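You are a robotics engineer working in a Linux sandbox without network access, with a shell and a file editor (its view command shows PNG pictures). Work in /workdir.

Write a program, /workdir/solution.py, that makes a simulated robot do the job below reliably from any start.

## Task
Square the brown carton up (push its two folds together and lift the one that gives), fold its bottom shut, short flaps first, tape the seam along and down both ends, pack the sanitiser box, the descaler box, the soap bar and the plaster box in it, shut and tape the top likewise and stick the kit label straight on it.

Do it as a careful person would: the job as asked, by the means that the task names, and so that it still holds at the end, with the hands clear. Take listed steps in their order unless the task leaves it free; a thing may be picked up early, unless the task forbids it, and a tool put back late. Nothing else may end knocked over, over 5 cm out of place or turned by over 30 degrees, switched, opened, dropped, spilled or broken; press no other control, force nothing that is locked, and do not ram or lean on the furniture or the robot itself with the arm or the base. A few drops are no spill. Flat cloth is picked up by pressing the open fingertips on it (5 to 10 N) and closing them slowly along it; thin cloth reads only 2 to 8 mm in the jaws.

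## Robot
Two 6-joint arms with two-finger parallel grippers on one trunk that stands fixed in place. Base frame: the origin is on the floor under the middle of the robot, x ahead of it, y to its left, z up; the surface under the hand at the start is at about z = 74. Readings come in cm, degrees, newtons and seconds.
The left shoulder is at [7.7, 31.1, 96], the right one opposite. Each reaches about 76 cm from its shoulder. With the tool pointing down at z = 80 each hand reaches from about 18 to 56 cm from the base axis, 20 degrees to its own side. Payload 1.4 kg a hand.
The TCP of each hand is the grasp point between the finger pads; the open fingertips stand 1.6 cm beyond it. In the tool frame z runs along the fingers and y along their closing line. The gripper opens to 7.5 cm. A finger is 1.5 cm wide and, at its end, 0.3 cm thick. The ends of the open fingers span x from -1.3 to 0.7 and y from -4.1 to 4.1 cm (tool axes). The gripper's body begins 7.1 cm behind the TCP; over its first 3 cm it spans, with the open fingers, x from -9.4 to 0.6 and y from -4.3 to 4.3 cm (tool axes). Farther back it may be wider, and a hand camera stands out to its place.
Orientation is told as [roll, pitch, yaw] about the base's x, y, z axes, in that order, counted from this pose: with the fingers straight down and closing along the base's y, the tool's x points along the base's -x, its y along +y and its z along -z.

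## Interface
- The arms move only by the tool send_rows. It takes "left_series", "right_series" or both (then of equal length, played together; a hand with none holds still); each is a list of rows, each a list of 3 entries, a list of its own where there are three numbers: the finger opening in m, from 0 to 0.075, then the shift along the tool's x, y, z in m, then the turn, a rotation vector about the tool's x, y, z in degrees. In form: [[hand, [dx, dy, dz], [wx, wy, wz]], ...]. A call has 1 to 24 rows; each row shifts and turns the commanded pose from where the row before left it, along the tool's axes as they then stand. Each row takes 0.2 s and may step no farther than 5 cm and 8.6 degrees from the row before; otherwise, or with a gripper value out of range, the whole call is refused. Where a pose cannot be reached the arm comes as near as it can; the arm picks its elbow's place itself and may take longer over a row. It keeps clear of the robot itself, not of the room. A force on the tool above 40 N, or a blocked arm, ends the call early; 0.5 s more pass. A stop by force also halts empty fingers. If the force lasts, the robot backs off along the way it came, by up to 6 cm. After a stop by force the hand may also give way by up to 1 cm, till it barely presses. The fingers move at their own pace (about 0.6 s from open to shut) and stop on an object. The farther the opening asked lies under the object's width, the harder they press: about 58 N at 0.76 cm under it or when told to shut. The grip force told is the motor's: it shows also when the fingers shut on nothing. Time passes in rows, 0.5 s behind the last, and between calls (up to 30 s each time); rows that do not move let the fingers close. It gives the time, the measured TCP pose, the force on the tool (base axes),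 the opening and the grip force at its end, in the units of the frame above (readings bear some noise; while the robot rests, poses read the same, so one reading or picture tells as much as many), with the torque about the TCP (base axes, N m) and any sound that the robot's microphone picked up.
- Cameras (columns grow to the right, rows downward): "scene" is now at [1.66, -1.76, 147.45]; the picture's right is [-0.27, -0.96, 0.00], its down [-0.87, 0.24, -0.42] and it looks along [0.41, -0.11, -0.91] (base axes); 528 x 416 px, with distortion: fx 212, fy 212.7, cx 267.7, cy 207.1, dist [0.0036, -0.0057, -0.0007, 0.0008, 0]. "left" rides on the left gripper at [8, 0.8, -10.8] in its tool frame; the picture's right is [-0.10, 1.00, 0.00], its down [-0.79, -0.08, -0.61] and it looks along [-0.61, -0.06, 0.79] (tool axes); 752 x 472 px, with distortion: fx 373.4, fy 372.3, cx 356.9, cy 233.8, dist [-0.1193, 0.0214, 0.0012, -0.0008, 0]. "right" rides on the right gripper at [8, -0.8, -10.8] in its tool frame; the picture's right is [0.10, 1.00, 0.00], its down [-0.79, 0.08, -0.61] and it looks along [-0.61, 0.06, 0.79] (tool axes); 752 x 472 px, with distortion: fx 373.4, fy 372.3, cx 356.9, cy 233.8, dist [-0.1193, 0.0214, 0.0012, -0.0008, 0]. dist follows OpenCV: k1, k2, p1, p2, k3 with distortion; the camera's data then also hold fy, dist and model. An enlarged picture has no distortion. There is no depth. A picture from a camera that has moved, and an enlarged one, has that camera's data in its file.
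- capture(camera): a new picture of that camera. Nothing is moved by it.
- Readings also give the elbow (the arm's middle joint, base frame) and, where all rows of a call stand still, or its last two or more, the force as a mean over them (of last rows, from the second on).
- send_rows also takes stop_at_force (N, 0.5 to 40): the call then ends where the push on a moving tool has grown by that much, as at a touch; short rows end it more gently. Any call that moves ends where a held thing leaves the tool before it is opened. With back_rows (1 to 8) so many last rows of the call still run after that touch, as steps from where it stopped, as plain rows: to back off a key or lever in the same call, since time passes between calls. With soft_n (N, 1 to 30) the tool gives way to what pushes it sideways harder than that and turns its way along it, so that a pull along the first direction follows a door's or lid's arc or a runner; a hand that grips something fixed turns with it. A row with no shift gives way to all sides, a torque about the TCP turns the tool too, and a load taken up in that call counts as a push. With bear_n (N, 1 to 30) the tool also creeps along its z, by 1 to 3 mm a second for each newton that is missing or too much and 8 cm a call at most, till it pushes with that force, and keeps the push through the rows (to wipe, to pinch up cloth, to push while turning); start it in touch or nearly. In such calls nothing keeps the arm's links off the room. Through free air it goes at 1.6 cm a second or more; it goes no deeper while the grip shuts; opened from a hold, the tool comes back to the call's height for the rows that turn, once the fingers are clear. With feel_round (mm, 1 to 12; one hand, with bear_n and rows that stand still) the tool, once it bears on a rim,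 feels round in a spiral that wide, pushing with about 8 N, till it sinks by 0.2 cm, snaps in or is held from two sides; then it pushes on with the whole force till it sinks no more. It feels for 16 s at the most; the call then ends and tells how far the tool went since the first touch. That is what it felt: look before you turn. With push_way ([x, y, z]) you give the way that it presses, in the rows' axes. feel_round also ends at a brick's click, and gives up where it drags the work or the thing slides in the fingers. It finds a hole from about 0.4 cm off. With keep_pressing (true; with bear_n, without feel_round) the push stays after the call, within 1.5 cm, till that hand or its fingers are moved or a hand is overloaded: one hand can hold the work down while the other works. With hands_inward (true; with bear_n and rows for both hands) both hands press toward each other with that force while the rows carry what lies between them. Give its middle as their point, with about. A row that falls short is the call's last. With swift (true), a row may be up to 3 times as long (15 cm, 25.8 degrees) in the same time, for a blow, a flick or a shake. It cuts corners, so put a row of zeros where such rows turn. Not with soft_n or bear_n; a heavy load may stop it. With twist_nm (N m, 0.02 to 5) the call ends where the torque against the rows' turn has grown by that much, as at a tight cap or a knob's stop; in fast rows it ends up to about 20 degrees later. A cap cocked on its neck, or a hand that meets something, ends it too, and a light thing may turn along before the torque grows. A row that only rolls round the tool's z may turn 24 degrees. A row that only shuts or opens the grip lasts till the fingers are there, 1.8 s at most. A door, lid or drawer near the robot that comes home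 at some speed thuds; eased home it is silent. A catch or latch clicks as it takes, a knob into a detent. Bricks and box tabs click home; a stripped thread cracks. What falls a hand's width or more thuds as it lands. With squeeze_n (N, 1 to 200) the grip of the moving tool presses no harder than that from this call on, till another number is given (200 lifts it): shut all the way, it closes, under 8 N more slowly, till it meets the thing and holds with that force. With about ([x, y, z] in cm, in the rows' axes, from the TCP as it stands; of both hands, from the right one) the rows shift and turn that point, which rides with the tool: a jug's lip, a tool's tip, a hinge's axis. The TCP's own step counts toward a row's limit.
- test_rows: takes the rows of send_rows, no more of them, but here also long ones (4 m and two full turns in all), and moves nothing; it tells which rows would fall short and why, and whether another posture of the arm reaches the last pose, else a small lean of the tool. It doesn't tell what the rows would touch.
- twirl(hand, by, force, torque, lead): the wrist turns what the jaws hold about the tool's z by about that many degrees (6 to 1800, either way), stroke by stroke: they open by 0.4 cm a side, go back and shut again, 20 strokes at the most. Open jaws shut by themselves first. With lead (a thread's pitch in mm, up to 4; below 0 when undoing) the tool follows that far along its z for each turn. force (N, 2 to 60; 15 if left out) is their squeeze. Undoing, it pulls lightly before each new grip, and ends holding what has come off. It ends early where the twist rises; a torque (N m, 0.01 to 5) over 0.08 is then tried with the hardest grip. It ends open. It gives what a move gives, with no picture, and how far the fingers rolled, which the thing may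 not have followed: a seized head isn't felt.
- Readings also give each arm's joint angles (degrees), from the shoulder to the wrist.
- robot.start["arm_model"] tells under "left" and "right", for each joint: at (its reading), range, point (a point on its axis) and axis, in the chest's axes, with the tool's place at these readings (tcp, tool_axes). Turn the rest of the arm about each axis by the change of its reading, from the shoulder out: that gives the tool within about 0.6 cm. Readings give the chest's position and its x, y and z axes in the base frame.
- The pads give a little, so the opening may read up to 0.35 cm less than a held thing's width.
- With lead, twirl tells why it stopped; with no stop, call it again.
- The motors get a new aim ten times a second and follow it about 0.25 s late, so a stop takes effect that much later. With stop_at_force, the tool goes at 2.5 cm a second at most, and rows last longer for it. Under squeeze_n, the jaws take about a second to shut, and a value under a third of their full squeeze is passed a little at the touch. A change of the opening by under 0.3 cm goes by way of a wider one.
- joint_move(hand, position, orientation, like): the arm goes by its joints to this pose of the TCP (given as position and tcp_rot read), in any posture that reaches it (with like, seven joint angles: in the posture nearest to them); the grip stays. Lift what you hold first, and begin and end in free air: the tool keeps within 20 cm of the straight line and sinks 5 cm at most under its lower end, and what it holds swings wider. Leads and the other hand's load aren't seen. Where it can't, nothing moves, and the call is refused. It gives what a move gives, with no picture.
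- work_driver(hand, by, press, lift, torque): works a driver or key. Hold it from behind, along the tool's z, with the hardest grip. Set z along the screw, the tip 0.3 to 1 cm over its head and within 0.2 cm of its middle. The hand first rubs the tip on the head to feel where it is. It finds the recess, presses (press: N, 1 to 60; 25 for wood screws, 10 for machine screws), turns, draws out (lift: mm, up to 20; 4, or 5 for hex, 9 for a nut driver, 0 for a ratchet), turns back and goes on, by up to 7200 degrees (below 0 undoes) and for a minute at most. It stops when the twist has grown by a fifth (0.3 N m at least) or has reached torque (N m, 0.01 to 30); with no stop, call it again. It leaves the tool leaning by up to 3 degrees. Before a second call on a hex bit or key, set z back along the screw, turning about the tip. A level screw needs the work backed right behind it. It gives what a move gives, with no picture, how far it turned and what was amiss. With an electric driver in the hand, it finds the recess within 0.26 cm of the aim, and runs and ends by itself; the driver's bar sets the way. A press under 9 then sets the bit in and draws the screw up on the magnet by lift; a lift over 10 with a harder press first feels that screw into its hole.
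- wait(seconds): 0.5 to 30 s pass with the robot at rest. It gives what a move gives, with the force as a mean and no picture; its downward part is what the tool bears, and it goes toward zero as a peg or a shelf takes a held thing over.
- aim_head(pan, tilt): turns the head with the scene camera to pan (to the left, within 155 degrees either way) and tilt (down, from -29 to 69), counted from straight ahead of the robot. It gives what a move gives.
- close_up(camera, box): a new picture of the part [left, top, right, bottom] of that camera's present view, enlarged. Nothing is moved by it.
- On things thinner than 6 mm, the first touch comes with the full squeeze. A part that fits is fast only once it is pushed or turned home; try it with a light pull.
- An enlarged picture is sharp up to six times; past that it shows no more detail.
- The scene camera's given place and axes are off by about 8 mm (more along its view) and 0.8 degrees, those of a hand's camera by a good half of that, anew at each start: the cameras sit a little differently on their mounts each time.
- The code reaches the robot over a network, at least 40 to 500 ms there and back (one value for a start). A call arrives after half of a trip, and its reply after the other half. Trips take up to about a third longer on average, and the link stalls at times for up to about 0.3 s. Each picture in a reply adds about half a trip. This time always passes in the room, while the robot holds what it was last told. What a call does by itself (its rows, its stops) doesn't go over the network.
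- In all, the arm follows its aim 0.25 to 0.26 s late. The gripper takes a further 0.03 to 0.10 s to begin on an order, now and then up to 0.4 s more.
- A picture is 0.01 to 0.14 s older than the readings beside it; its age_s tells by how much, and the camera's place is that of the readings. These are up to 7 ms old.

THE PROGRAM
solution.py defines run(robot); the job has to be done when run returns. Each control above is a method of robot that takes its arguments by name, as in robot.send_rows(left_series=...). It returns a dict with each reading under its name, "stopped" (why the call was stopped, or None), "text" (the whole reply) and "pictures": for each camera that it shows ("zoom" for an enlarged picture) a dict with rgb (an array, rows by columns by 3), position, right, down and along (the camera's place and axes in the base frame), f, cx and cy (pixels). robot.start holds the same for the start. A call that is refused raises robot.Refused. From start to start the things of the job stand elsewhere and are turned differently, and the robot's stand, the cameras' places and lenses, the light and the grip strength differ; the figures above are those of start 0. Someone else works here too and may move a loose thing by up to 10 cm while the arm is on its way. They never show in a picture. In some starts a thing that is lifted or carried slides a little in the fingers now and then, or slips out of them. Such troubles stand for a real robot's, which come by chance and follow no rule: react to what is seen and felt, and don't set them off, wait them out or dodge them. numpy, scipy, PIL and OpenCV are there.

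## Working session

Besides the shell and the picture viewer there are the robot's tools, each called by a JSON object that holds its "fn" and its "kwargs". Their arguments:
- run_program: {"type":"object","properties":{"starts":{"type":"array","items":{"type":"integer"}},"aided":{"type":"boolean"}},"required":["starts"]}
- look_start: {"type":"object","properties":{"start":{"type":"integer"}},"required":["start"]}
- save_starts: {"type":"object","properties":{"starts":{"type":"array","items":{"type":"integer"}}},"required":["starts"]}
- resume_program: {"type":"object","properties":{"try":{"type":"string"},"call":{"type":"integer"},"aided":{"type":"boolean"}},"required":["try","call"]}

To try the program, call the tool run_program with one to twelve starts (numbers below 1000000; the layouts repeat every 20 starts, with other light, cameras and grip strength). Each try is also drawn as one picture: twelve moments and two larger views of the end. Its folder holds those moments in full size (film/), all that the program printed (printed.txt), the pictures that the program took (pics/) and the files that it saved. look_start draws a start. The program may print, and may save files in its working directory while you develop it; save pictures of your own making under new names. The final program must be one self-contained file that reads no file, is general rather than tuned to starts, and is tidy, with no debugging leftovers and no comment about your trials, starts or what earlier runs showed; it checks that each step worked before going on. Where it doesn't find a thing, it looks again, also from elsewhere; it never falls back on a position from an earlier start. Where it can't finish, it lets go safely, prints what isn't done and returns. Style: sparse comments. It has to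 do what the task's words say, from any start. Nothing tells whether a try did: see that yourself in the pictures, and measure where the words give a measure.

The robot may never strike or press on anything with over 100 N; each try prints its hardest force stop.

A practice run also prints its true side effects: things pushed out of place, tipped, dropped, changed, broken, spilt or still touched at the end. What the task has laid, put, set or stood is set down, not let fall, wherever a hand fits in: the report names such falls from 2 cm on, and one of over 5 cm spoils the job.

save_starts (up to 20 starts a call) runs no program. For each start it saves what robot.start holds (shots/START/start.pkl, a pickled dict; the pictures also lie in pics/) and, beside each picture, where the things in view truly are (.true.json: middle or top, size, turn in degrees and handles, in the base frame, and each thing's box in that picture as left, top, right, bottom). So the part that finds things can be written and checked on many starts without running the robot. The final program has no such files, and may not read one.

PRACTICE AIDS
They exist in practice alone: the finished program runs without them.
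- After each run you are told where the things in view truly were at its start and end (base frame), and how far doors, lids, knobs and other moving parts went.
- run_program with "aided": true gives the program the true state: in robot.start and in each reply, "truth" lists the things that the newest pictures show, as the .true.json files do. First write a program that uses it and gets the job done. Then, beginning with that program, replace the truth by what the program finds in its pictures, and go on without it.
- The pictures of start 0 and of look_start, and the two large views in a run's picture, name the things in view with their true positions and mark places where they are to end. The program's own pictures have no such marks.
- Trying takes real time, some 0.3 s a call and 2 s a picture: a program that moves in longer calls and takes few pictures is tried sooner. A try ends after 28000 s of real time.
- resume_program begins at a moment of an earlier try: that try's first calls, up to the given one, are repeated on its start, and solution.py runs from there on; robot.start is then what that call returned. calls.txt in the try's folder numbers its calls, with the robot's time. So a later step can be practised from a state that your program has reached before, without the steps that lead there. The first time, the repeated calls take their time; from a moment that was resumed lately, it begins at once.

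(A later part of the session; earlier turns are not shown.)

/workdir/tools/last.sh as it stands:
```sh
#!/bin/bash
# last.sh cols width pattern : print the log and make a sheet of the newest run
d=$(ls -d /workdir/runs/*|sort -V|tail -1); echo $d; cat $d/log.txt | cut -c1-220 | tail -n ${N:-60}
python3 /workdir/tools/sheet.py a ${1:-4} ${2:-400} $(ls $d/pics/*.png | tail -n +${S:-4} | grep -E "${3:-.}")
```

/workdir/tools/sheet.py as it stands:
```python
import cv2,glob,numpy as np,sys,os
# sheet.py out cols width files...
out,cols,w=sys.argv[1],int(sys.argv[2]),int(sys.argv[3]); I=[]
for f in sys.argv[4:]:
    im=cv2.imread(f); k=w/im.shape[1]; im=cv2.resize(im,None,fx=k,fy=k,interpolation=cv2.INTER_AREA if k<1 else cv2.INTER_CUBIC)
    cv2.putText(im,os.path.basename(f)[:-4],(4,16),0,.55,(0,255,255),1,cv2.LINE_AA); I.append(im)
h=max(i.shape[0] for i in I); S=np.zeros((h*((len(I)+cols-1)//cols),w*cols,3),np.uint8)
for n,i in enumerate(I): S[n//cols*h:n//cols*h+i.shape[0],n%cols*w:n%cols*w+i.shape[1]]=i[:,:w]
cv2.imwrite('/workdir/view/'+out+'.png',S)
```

```bash
cd /workdir; N=90 tools/last.sh 4 400 | sed 's/ [lfrb]tf=[-0-9]*//g'
```

```text
/workdir/runs/026_start2
   T ([46.9, -7.4, 74.2], -81.0, 0) lbf=0 fbf=0 lw=2 bbf=0 bw=178
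L 4.5 [ 47.9 -10.7  80.1] err [-0.1 -0.1  0.3] [-0. -0. -0.] F [-1.  2.  0.] o 0.0  
R 4.5 [ 35.2 -21.4  79.4] err [-0.2 -0.1 -0.3] [-0.  0.  0.] F [1. 1. 0.] o 0.0  
L 5.5 [ 47.9 -10.7  80.1] err [-0.  -0.1  0.3] [-0. -0.  0.] F [-1.  2.  1.] o 0.0  
R 5.5 [ 35.2 -21.4  79.4] err [-0.2 -0.1 -0.2] [-0.  0.  0.] F [-2.  0.  1.] o 0.0  
L 6.5 [ 47.9 -10.7  80.1] err [ 0. -0. -0.] [0. 0. 0.] F [-1.  2. -1.] o 0.0  
R 6.5 [ 35.2 -21.4  79.4] err [-0.2  0.  -0.2] [-0.  0. -0.] F [-0.  0. -0.] o 0.0  
L 8.7 [ 47.9 -10.7  76.3] err [-1.3  1.2  0.1] [3. 3. 0.] F [-7.  6. 25.] o 0.0  
R 8.7 [ 35.2 -21.4  75.4] err [-0.5 -0.1 -0.1] [-0.  1. -1.] F [-1. -2.  5.] o 0.0  
L 10.7 [ 47.9 -10.7  76.3] err [-1.4  1.   0.1] [ 3.  3. -0.] F [-4.  3. 24.] o 0.0  
R 10.7 [ 36.7 -21.2  75.4] err [0.  0.2 0.1] [ 0.  0. -1.] F [-4. -3.  1.] o 0.0  
   T ([47.0, -7.4, 74.2], -80.0, 0) bbf=-0 lw=2 fbf=0 lbf=0 bw=178
L 13.9 [ 47.9 -10.7  76.3] err [-1.6  0.8  0.1] [ 3.  3. -0.] F [ 0.  6. 23.] o 0.0  
R 13.9 [ 36.1 -21.3  75.3] err [0.7 0.1 0.3] [ 1. -1. -1.] F [-5. -3. -3.] o 0.0  
   T ([47.0, -7.5, 74.2], -80.0, 0) bbf=-2 lw=2 fbf=0 lbf=0 bw=178
L 15.1 [ 47.9 -10.7  76.3] err [-1.5  0.8  0.1] [ 3.  3. -0.] F [-1.  7. 23.] o 0.0  
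R 15.1 [ 36.2 -21.2  76.3] err [0.7 0.1 0.2] [ 1. -2. -1.] F [-5. -2. -4.] o 0.0  
   T ([47.0, -7.5, 74.2], -80.0, 0) bbf=-9 lw=2 fbf=0 lbf=0 bw=178
L 16.2 [ 47.9 -10.7  76.3] err [-1.4  0.8  0.1] [ 3.  2. -0.] F [-1.  7. 22.] o 0.0  
R 16.2 [ 36.4 -21.2  77.3] err [1.  0.1 0.5] [ 1. -2. -1.] F [-6. -4. -5.] o 0.0  
   T ([47.1, -7.5, 74.2], -80.0, 0) bbf=-19 lw=2 fbf=0 lbf=0 bw=178
L 17.5 [ 47.9 -10.7  76.3] err [-1.4  0.8  0.1] [ 3.  2. -0.] F [ 0.  6. 22.] o 0.0  
R 17.5 [ 36.8 -21.1  78.3] err [1.  0.1 0.4] [ 1. -2. -1.] F [-6. -4. -4.] o 0.0  
   T ([47.1, -7.5, 74.2], -80.0, 0) bbf=-28 lw=2 fbf=0 lbf=0 bw=178
L 18.7 [ 47.9 -10.7  76.3] err [-1.4  0.7  0.1] [ 3.  2. -0.] F [-0.  7. 22.] o 0.0  
R 18.7 [ 37.4 -21.   79.4] err [1.1 0.1 0.5] [ 1. -3. -1.] F [-6. -3. -3.] o 0.0  
   T ([47.1, -7.5, 74.2], -79.0, 0) bbf=-38 lw=2 fbf=0 lbf=0 bw=178
L 19.9 [ 47.9 -10.7  76.3] err [-1.3  0.8  0.1] [ 3.  2. -0.] F [-2.  7. 22.] o 0.0  
R 19.9 [ 38.2 -20.9  80.4] err [1.1 0.1 0.4] [ 1. -2. -1.] F [-4. -3. -4.] o 0.0  
   T ([47.2, -7.6, 74.2], -79.0, 0) bbf=-48 lw=2 fbf=0 lbf=0 bw=178
L 21.1 [ 47.9 -10.7  76.3] err [-1.3  0.8  0.1] [ 3.  2. -0.] F [-2.  5. 22.] o 0.0  
R 21.1 [ 39.2 -20.8  81.2] err [0.8 0.1 0.2] [ 1. -2. -1.] F [-3. -2. -6.] o 0.0  
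   T ([47.2, -7.6, 74.2], -79.0, 0) bbf=-56 lw=2 fbf=0 lbf=0 bw=178
L 22.3 [ 47.9 -10.7  76.3] err [-1.2  0.8  0.1] [ 3.  2. -0.] F [-3.  4. 22.] o 0.0  
R 22.3 [ 40.2 -20.6  81.8] err [0.6 0.1 0.3] [ 1. -2. -1.] F [-4. -4. -3.] o 0.0  
   T ([47.2, -7.6, 74.2], -79.0, 0) bbf=-64 lw=2 fbf=0 lbf=0 bw=178
L 24.6 [ 47.9 -10.7  76.3] err [-0.7  1.   0.1] [3. 1. 1.] F [-5.  4. 22.] o 0.0  
R 24.6 [ 39.  -21.8  75.8] err [-0.   0.  -0.1] [0. 0. 0.] F [-6. -2.  3.] o 0.0  
   T ([47.4, -7.6, 74.2], -79.0, 0) bbf=-30 lw=2 rbf=-0 fbf=0 lbf=0 bw=178
L 28.6 [40.7  4.3 79.9] err [-0.5  0.4 -0.7] [1. 1. 0.] F [ 1. -1. -1.] o 0.0  
R 30.5 [ 39.  -21.8  75.6] err [ 0.6 -0.2 -0.2] [-1. -0.  0.] F [2. 1. 6.] o 0.0  
   T ([47.7, -7.0, 74.5], -74.0, 2) bbf=-30 rbf=-0 lw=2 lbf=0 bw=178 fbf=0
L 32.1 [40.7  4.3 75. ] err [ 1.3 -0.7  1.6] [-2. -2. -0.] F [-0. -0.  4.] o 0.0  
   T ([47.7, -7.0, 74.5], -74.0, 2) bbf=-30 rbf=-0 lw=2 lbf=0 bw=178 fbf=0
R 34.2 [ 38.6 -19.3  75.6] err [ 0.4  0.1 -0.2] [-0. -1. -0.] F [ 0. -4. 10.] o 0.0  
   T ([48.1, -5.2, 74.5], -77.0, 2) bbf=-30 rbf=-0 lw=2 lbf=0 fbf=0 bw=178
R 35.7 [ 38.6 -19.3  75.6] err [-0.5  2.  -0.1] [3. 1. 3.] F [ 2. -3.  6.] o 0.0  
L 35.7 [40.7  4.7 75.8] err [ 0.2 -1.2  1.1] [-3. -1. -1.] F [ 1. -1. -2.] o 0.0  
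   T ([48.4, -3.9, 74.5], -82.0, 2) bbf=-30 lbf=0 rbf=-0 lw=2 fbf=0 bw=178
R 36.9 [ 38.6 -19.2  75.6] err [-0.7  2.1 -0.1] [4. 1. 3.] F [ 0. -3.  8.] o 0.0  
L 36.9 [40.7  4.5 78.2] err [ 0.5 -1.6  1.6] [-4. -3. -2.] F [ 2. -0. -2.] o 0.0  
   T ([48.4, -3.9, 74.5], -83.0, 2) bbf=-30 rbf=-0 lbf=0 lw=2 fbf=0 bw=178
R 38.2 [ 38.5 -18.9  75.6] err [-0.7  2.  -0.1] [4. 1. 4.] F [ 1. -3.  9.] o 0.0  
L 38.2 [40.8  4.1 80.7] err [ 0.9 -1.8  2.2] [-4. -4. -2.] F [ 1.  1. -0.] o 0.0  
   T ([48.5, -3.8, 74.5], -83.0, 2) bbf=-30 rbf=-0 lbf=0 lw=2 fbf=0 bw=178
R 39.7 [ 38.4 -18.4  75.6] err [-0.7  1.9 -0.1] [4. 2. 4.] F [-0. -5. 11.] o 0.0  
L 39.7 [40.9  3.3 83.8] err [ 0.6 -1.7  1.9] [-4. -3. -2.] F [ 0.  0. -2.] o 0.0  
   T ([48.6, -3.6, 74.5], -84.0, 2) bbf=-30 rbf=-0 lbf=0 bw=178 lw=2 fbf=0
R 41.6 [ 38.2 -17.2  75.6] err [-0.7  1.7 -0.1] [4. 2. 3.] F [-2. -6. 13.] o 0.0  
L 41.6 [41.2  1.5 87.8] err [ 0.4 -1.4  1.6] [-4. -3. -2.] F [ 0. -1. -1.] o 0.0  
   T ([48.9, -3.0, 74.5], -86.0, 2) bbf=-30 rbf=-0 bw=178 fbf=0 lbf=0 lw=2
R 43.3 [ 38.  -15.6  75.6] err [-0.7  1.4 -0.1] [3. 2. 3.] F [-1. -7. 14.] o 0.0  
L 43.3 [41.5 -0.8 90.8] err [ 0.2 -1.2  1.3] [-3. -2. -1.] F [ 0. -0. -2.] o 0.0  
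   T ([49.3, -2.2, 74.5], -89.0, 2) bbf=-30 rbf=-0 bw=178 fbf=0 lbf=0 lw=2
R 45.1 [ 37.6 -13.4  75.6] err [-0.2  0.5 -0.1] [2. 1. 1.] F [-2. -9. 16.] o 0.0  
L 45.1 [41.9 -3.4 92.8] err [ 0.2 -1.2  1.8] [-3. -2. -2.] F [-2.  1.  0.] o 0.0  
   T ([50.0, -1.8, 74.5], -92.0, 2) bbf=-30 rbf=-0 bw=178 fbf=0 lbf=0 lw=2
R 46.5 [ 37.2 -10.8  75.6] err [-0.7  1.4 -0.2] [2. 1. 3.] F [-1. -5. 15.] o 0.0  
L 46.5 [42.3 -5.9 93.4] err [ 0.  -1.3  1.4] [-3. -2. -1.] F [-2.  2.  1.] o 0.0  
   T ([50.9, 0.0, 74.2], -96.0, 0) bbf=-30 rbf=-0 fbf=0 bw=178 lbf=0 lw=2
R 47.9 [36.9 -8.8 75.6] err [-0.4 -0.3 -0.2] [-0.  2.  0.] F [ -5. -14.  23.] o 0.0  
L 47.9 [42.6 -7.4 93.1] err [-0.  -1.1  1. ] [-2. -1. -1.] F [-3.  1.  0.] o 0.0  
   T ([50.9, 0.0, 74.2], -96.0, 0) bbf=-30 rbf=-0 fbf=0 bw=178 lbf=0 lw=2
R 48.9 [36.7 -7.5 75.6] err [-0.3 -1.5 -0.2] [-3.  1. -1.] F [ -4. -16.  24.] o 0.0  
L 48.9 [42.7 -8.1 92.7] err [-0.2 -0.9  0.5] [-2. -1. -1.] F [-2.  2.  0.] o 0.0  
   T ([50.9, 0.0, 74.2], -96.0, 0) bbf=-30 rbf=-0 fbf=0 bw=178 lbf=0 lw=2
L 52.9 [40.2  7.7 94.9] err [ 0.1 -0.1 -0.3] [0. 0. 0.] F [ 2. -1. -0.] o 0.0  
   T ([50.9, 0.0, 74.2], -96.0, 0) bbf=-30 rbf=-0 fbf=0 bw=178 lbf=0 lw=2
R 56.5 [ 29.9 -10.   79.7] err [-0.2 -0.2 -0.1] [-1.  0.  1.] F [ 2.  0. -1.] o 0.0  
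   T ([50.9, 0.0, 74.2], -96.0, 0) bbf=-30 rbf=-0 fbf=0 lbf=0 bw=178 lw=2
```

View /workdir/view/a.png

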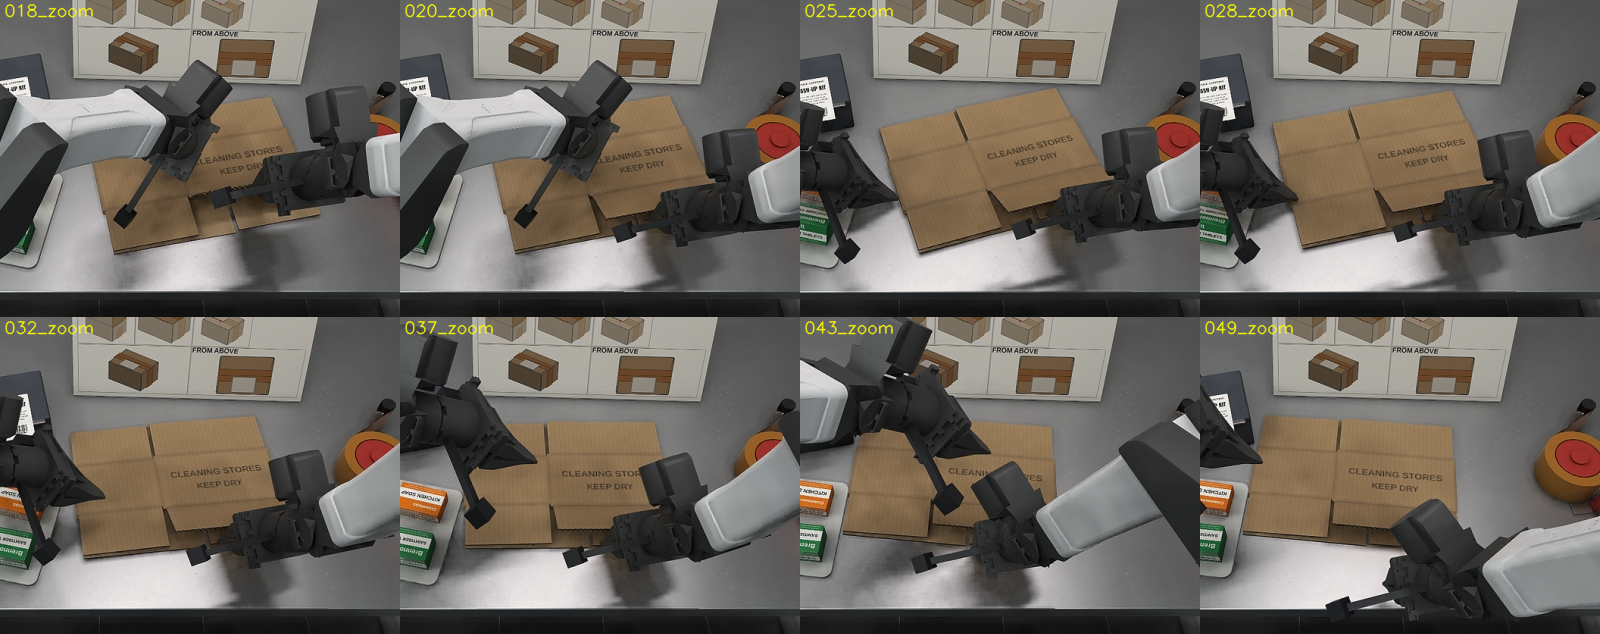

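```bash
cd /workdir; ls; cat src/a_kin.py
```

```text
dev
pics
runs
shots
solution.py
src
start0
tools
view
from collections import namedtuple

import cv2
import numpy as np
from scipy import ndimage, optimize
from scipy.spatial.transform import Rotation

LEFT, RIGHT = HANDS = ('left', 'right')
X, Y, Z = np.eye(3)
ZERO = np.zeros(3)
DOWN = np.diag([-1.0, 1.0, -1.0])


class Trouble(Exception):
    """A step did not work."""


def vec(*values):
    return np.array(values, float)


def unit(v):
    return np.asarray(v, float) / np.linalg.norm(v)


def norm(v):
    return float(np.linalg.norm(v))


def wrap(angle, period=360.0):
    return (angle + period / 2) % period - period / 2


def sin(angle):
    return np.sin(np.radians(angle))


def cos(angle):
    return np.cos(np.radians(angle))


def bearing(v):
    return float(np.degrees(np.arctan2(v[1], v[0])))


def rot(rotvec):
    return cv2.Rodrigues(np.radians(np.asarray(rotvec, float)))[0]


def rotvec(R):
    return Rotation.from_matrix(R).as_rotvec(degrees=True)


def Rx(angle):
    return rot(angle * X)


def Ry(angle):
    return rot(angle * Y)


def Rz(angle):
    return rot(angle * Z)


def frame(z, x):
    z = unit(z)
    x = unit(x - z * np.dot(x, z))
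    return np.column_stack([x, np.cross(z, x), z])


# ---------------------------------------------------------------- arms

class Arm:
    """Kinematics and compliance of one arm (cm, degrees, newtons)."""

    LOW = vec(-148, -88, 2, -88, 2, -118)
    HIGH = vec(173, 118, 175, 88, 178, 118)
    UPPER, FORE, LINK, BEND = 26.4, 25.23, 7.4, 13.76
    TIP = vec(4.45, 0, 16.63)
    STIFFNESS = np.radians(vec(8000, 8000, 8000, 1000, 1000, 1000))
    FRICTION = vec(0.25, 0.9, 0.9, 0.9, 0.7, 0.7)

    def __init__(self, name):
        self.side = 1 if name == RIGHT else -1
        self.base = vec(6, -30 * self.side, 96)

    def chain(self, q):
        """Shoulder, elbow, two wrist joints, TCP and the tool's axes."""
        out = vec(cos(q[0]), self.side * sin(q[0]), 0)
        points = [self.base + 2 * out]
        pitch = q[1] + q[2] + q[3]
        for length, angle in (self.UPPER, q[1]), (self.FORE, q[1] + q[2] - self.BEND), (self.LINK, pitch):
            points.append(points[-1] + length * (out * sin(angle) + Z * cos(angle)))
        R = Rz(self.side * q[0]) @ Ry(pitch - 180) @ Rx(self.side * (90 - q[4])) @ Rz(-self.side * q[5]) @ DOWN
        return points + [points[-1] + R @ self.TIP], R

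    def pose(self, q):
        points, R = self.chain(q)
        return points[-1], R

    def solve(self, p, R):
        """Joint angles for a pose and the room left to the limits (below 0: out of reach)."""
        wrist = p - R @ self.TIP - self.base
        azimuth = bearing(wrist)
        M = Rz(-azimuth) @ R @ DOWN
        pitch = (np.degrees(np.arctan2(M[0, 2], M[2, 2])) + 240) % 360 - 60
        lean = -np.degrees(np.arcsin(np.clip(M[1, 2], -1, 1)))
        roll = np.degrees(np.arctan2(M[1, 0], M[1, 1]))
        r = np.hypot(*wrist[:2]) - 2 - self.LINK * sin(pitch)
        h = wrist[2] - self.LINK * cos(pitch)
        span = np.hypot(r, h)
        a, b = self.UPPER, self.FORE
        elbow = np.degrees(np.arccos(np.clip((span ** 2 - a * a - b * b) / (2 * a * b), -1, 1)))
        shoulder = np.degrees(np.arctan2(r, h) - np.arctan2(b * sin(elbow), a + b * cos(elbow)))
        elbow += self.BEND
        q = vec(self.side * azimuth, shoulder, elbow, pitch - shoulder - elbow, 90 - self.side * lean, -self.side * roll)
        return q, min((q - self.LOW).min(), (self.HIGH - q).min(), 4 * (a + b - span - 0.5))

    def jacobian(self, q):
        (_, *points), R = self.chain(q)
        out = vec(cos(q[0]), self.side * sin(q[0]), 0)
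        across = np.cross(Z, out)
        pitch = q[1] + q[2] + q[3]
        lean = self.side * (out * cos(pitch) - Z * sin(pitch))
        axes = [self.side * Z, across, across, across, lean, self.side * R[:, 2]]
        pivots = [self.base, self.base + 2 * out, points[0], points[1], points[2], points[2]]
        return np.array([np.r_[np.cross(a, points[-1] - o), a] for a, o in zip(axes, pivots)]).T

    def deflection(self, q, load):
        """How far the joints' aims must lead for the tool to exert this force and torque."""
        return self.jacobian(q).T @ load / self.STIFFNESS

    def load(self, q, deflection):
        return np.linalg.lstsq(self.jacobian(q).T, deflection * self.STIFFNESS, rcond=1e-4)[0]
```

```bash
cd /workdir; cat src/b_motion.py; cat solution.py; cat dev/dbg.py; cat tools/last.sh; cat tools/dry.py
```

```text
Way = namedtuple('Way', 'p R force torque grip', defaults=(None, ZERO, ZERO, None))


class Hand:
    """What one hand was last told: the pose it should have and the command that leads it there."""

    def __init__(self, name, reading):
        self.name = name
        self.arm = Arm(name)
        self.grip = float(np.clip(reading[name + '_opening'], 0, 7.5))
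        self.read(reading)
        self.rest()

    def read(self, reading):
        self.p = vec(*reading[self.name + '_position'])
        self.R = Rotation.from_euler('xyz', reading[self.name + '_tcp_rot'], degrees=True).as_matrix() @ DOWN
        self.force = vec(*reading[self.name + '_force'])
        self.opening = reading[self.name + '_opening']
        self.q = self.arm.solve(self.p, self.R)[0]

    def rest(self):
        self.goal = Way(self.p, self.R)
        self.command = (self.p, self.R)
        self.lead = np.zeros(6)

    def complete(self, way, before):
        return Way(np.asarray(way.p, float), before.R if way.R is None else way.R, np.asarray(way.force, float),
                   np.asarray(way.torque, float), self.grip if way.grip is None else way.grip)

    def commands(self, ways):
        """Commanded poses for these ways, with the joints' give and friction allowed for."""
        arm, lead, out = self.arm, self.lead, []
        last = arm.solve(self.goal.p, self.goal.R)[0]
        for way in ways:
            q, room = arm.solve(way.p, way.R)
            if room < -2:
                raise Trouble(f'the {self.name} hand cannot reach {way.p.round()}')
            lead = np.clip(lead + 3 * (q - last), np.minimum(lead, -arm.FRICTION), np.maximum(lead, arm.FRICTION))
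            aim = q + lead + arm.deflection(q, np.r_[way.force, way.torque])
            aim = np.clip(aim, arm.LOW + 0.5, arm.HIGH - 0.5)
            aim[2] = max(aim[2], arm.BEND + 8)
            out.append((way, arm.pose(aim), lead))
            last = q
        return out


def between(a, b, t):
    return Way(a.p + t * (b.p - a.p), a.R @ rot(t * rotvec(a.R.T @ b.R)), a.force + t * (b.force - a.force),
               a.torque + t * (b.torque - a.torque), b.grip)


class Body:
    """The robot with both hands."""

    def __init__(self, robot):
        self.robot = robot
        self.hands = {name: Hand(name, robot.start) for name in HANDS}
        self.left, self.right = self.hands[LEFT], self.hands[RIGHT]
        self.reply = robot.start

    def call(self, control, **arguments):
        self.reply = getattr(self.robot, control)(**arguments)
        for hand in self.hands.values():
            if hand.name + '_position' in self.reply:
                hand.read(self.reply)
        return self.reply

    def move(self, step=3.0, hold=0, **tracks):
        """Leads the hands named through their ways, in step with each other. False if a stop ended it."""
        options = {key: tracks.pop(key) for key in list(tracks) if key not in HANDS}
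        tracks = {name: [ways] if isinstance(ways, Way) else list(ways) for name, ways in tracks.items()}
        dense = {name: [] for name in tracks}
        last = {name: self.hands[name].goal for name in tracks}
        for i in range(max(map(len, tracks.values()))):
            goal = {name: self.hands[name].complete(ways[min(i, len(ways) - 1)], last[name])
                    for name, ways in tracks.items()}
            count = 1 + int(max(max(norm(goal[n].p - last[n].p), norm(rotvec(last[n].R.T @ goal[n].R)) / 2,
                                    norm(goal[n].force - last[n].force) / 2) for n in tracks) / step)
            for name in tracks:
                dense[name] += [between(last[name], goal[name], (k + 1) / count) for k in range(count)]
                self.hands[name].grip = goal[name].grip
            last = goal
        return self.play({name: self.hands[name].commands(ways + ways[-1:] * hold) for name, ways in dense.items()},
                         **options)

    def play(self, plans, **options):
        rows = {name: [] for name in plans}
        pose = {name: self.hands[name].command for name in plans}
        for entries in zip(*plans.values()):
            steps = {name: (entry[1][0] - pose[name][0], rotvec(pose[name][1].T @ entry[1][1]))
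                     for name, entry in zip(plans, entries)}
            parts = 1 + int(max(max(norm(shift) / 4.9, norm(turn) / 8.4) for shift, turn in steps.values()))
            for name, (way, _, lead) in zip(plans, entries):
                shift, turn = steps[name][0] / parts, steps[name][1] / parts
                for _ in range(parts):
                    p, R = pose[name]
                    pose[name] = (p + shift, R @ rot(turn))
                    rows[name].append(([way.grip / 100, (R.T @ shift / 100).tolist(), turn.tolist()],
                                       way, pose[name], lead))
        for first in range(0, len(rows[next(iter(plans))]), 24):
            batch = {name: entries[first:first + 24] for name, entries in rows.items()}
            reply = self.call('send_rows', **{name + '_series': [e[0] for e in entries]
                                              for name, entries in batch.items()}, **options)
            for name, entries in batch.items():
                hand = self.hands[name]
                _, hand.goal, hand.command, hand.lead = entries[-1]
            if reply['stopped']:
                for name in batch:
                    self.hands[name].rest()
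                return False
        return True

    def settle(self, *names, within=0.2, tries=2):
        """In free air: takes out what friction has left between the hands and their goals."""
        for _ in range(tries):
            off = [hand for hand in map(self.hands.get, names) if norm(hand.p - hand.goal.p) > within]
            if not off:
                break
            for hand in off:
                error = hand.arm.solve(hand.goal.p, hand.goal.R)[0] - hand.q
                hand.lead = np.clip(hand.lead + error, -3 * hand.arm.FRICTION, 3 * hand.arm.FRICTION)
            self.move(hold=1, **{hand.name: hand.goal._replace(grip=None) for hand in off})

    def set_grip(self, name, opening, **options):
        return self.move(hold=3, **{name: self.hands[name].goal._replace(grip=opening)}, **options)
import sys
sys.path.insert(0,'/workdir/dev')
import dbg; dbg.load(globals())
def tip(p,R,F=ZERO,g=None,off=ZERO): return Way(vec(*p)-R@(1.4*Z+off),R,vec(*F),np.cross(R@(1.4*Z+off),F),g)
def run(robot):
    b=Body(robot)
    c=b.truth()['C']; S=Rz(c['yaw'])@X; A=Rz(90)@S; O=vec(*c['centre'][:2],74)-10*S
    at=lambda s,a,z=0: O+s*S+a*A+z*Z
    Zm=lambda: b.zoom(at(17,0,5),85)
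    RL=Rz(-35)@Ry(-35)@DOWN
    RR=lambda l: frame(A*sin(l)-Z*cos(l),-S)
    d=unit(at(18,1)-at(22,-12))
    H=lambda f: tip(at(14,1,1.2),RL,-13*Z-.7*f*d)
    b.move(left=[tip(at(-5,0,18),RL,g=0),tip(at(14,1,5),RL)],right=[tip(at(24,-8,18),Rz(-45)@Ry(-15)@DOWN,g=0),tip(at(22,-13.7,4),RR(0),g=0)],hold=2)
    b.settle(LEFT,RIGHT)
    b.move(left=H(0),right=tip(at(22,-13.7,0),RR(0),(0,0,-1)),step=1)
    b.move(left=[H(0),H(3)],right=[tip(at(22,-12.3),RR(0),-Z),tip(at(22,-12.2),RR(0),3*d-Z)],step=.5); b.truth()
    b.move(left=H(8),right=[tip(at(22,-12.2,0),RR(25),8*d)],step=1); b.truth()
    for a in (8,16,25,35,45,55,65):
        f=np.interp(a,[0,35,65],[8,8,4.5])
        b.move(left=H(f),right=tip(at(22,-5-7.2*cos(a),7.2*sin(a)),RR(25),f*d+Z*(5*min(1,a/16)-f*sin(a))/cos(a)),step=.5); b.truth()
    Zm()
    b.move(left=H(0),right=[tip(at(22,-11,4),RR(25)),tip(at(23,-9.5,.5),RR(25),2*A)],step=1); b.truth(); Zm()
    dl=Rz(15)@S
    RA=frame(dl*sin(48)-Z*cos(48),Rz(-90)@dl)
    Pn=lambda sh,f: tip(at(23-sh,-9.5,.35),RR(25),-13*Z-f*S+A)
    b.move(left=[tip(at(14,1,6),RL),tip(at(-1.5,-4,5),RA)]); b.move(right=Pn(0,0),step=1); b.truth()
    b.move(left=tip(at(-1.5,-4,.1),RA),step=1); b.truth(); Zm()
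    b.move(right=Pn(2.5,6),step=.5); b.truth(); Zm()
    for th in (5,12,20,30,45,60,75,90,100,106):
        sh=2.5+12*(th/106)**2; rad=np.interp(th,[0,30,70],[5,3,0]); 
        t=S*sin(th)+Z*cos(th); r=S*cos(th)-Z*sin(th); F=rad*r+3.6*min(1,th/16)*t
        b.move(right=Pn(sh,5+F@S),left=tip(at(20-sh-20*cos(th)+np.interp(th,[0,60],[.6,0]),-4,20*sin(th)-np.interp(th,[0,60],[.8,1.5])),RA,F),step=.8); b.truth()
        if th in(20,60,106): Zm()
    b.move(left=tip(at(-5,-4,20),RA),step=1); b.truth()
    b.move(right=[tip(b.right.p,RR(25)),tip(b.right.p-6*A+3*Z,RR(25))],step=1)
    b.call('wait',seconds=3); b.truth(); Zm()
# development only: logging wrapper round the program's classes
import json, glob, numpy as np
np.set_printoptions(precision=2,suppress=True,linewidth=190)
def load(ns):
    for f in sorted(glob.glob('/workdir/src/*.py')): exec(compile(open(f).read(),f,'exec'),ns)
    Body,rotvec=ns['Body'],ns['rotvec']
    log=open('log.txt','w'); rec=open('rec.jsonl','w')
    def P(*a): print(*a,file=log,flush=True)
    play=Body.play
    def play2(s,plans,**o):
        ok=play(s,plans,**o); r=s.reply
        for n,pl in plans.items():
            h=s.hands[n]; w=pl[-1][0]
            print(json.dumps({'h':n,'q':h.q.tolist(),'goal':h.arm.solve(w.p,w.R)[0].tolist(),'cmd':h.arm.solve(*pl[-1][1])[0].tolist(),'F':w.force.tolist(),'ok':ok}),file=rec,flush=True)
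            if ns.get('VERBOSE',True) or not ok: P(n[0].upper(),r['clock'],w.p.round(1),'err',(h.p-w.p).round(1),rotvec(h.R@w.R.T).round(),'F',h.force.round(),'o',h.opening,(r['stopped'] or '')[:70],[l for l in r['text'].split('\n') if 'sound' in l or 'heard' in l] or '')
        return ok
    Body.play=play2
    def zoom(s,P_,w,cam='scene'):
        p=s.robot.start['pictures'].get(cam) if cam=='scene' and not hasattr(s,'view') else None
        p=p or getattr(s,'view',None) if cam=='scene' else s.robot.capture(camera=cam)['pictures'][cam]
        if p is None: p=s.view=s.robot.capture(camera=cam)['pictures'][cam]
        d=np.array(P_)-p['position']; z=d@p['along']
        u,v=p['cx']+p['f']*(d@p['right'])/z, p['cy']+p['f']*(d@p['down'])/z
        H,W=p['rgb'].shape[:2]; hh=w*H/W
        u=min(max(u,w),W-w); v=min(max(v,hh),H-hh)
        return s.call('close_up',camera=cam,box=[int(u-w),int(v-hh),int(u+w),int(v+hh)])
    def truth(s,show=True):
        T={t['name'].replace('brown carton','').strip() or 'C':t for t in s.reply.get('truth') or []}
        c=T.get('C')
        if show: P('   T',c and (c['centre'],c['yaw'],c['tilt']),' '.join(''.join(w[0] for w in n.split())+'=%.0f'%t['now'] for n,t in T.items() if 'now' in t))
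        return T
    Body.zoom=zoom; Body.truth=truth; ns['P']=P
#!/bin/bash
# last.sh cols width pattern : print the log and make a sheet of the newest run
d=$(ls -d /workdir/runs/*|sort -V|tail -1); echo $d; cat $d/log.txt | cut -c1-220 | tail -n ${N:-60}
python3 /workdir/tools/sheet.py a ${1:-4} ${2:-400} $(ls $d/pics/*.png | tail -n +${S:-4} | grep -E "${3:-.}")
import sys,pickle,runpy,os,json,numpy as np
sys.path.insert(0,'/workdir/dev')
from kin import *
class Mock:
    Refused=RuntimeError
    def __init__(s,st):
        s.start=st; s.r=dict(st); s.c={h:(V(*st[h+'_position']),ori(*st[h+'_tcp_rot'])) for h in('left','right')}
    def send_rows(s,left_series=None,right_series=None,**kw):
        s.r=dict(s.r)
        for h,rows in(('left',left_series),('right',right_series)):
            if not rows: continue
            p,R=s.c[h]
            for g,d,w in rows:
                assert np.linalg.norm(d)<=.05 and np.linalg.norm(w)<=8.6 and 0<=g<=.075,(g,d,w)
                p=p+R@np.array(d)*100; R=R@rotv(w)
            s.c[h]=(p,R); s.r[h+'_position']=p.tolist(); s.r[h+'_tcp_rot']=rpy(R).tolist(); s.r[h+'_opening']=g*100
        s.r['stopped']=None
        return s.r
    def __getattr__(s,n): return lambda **k: s.r
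a=sys.argv[1]
st=pickle.load(open(f'/workdir/shots/{a}/start.pkl' if a.isdigit() else a,'rb'))
if a.isdigit(): st['truth']=json.load(open(f'/workdir/shots/{a}/pics/000_scene.true.json'))['things']
os.makedirs('/tmp/dry',exist_ok=True); os.chdir('/tmp/dry')
runpy.run_path('/workdir/solution.py')['run'](Mock(st)); print('dry ok')
```

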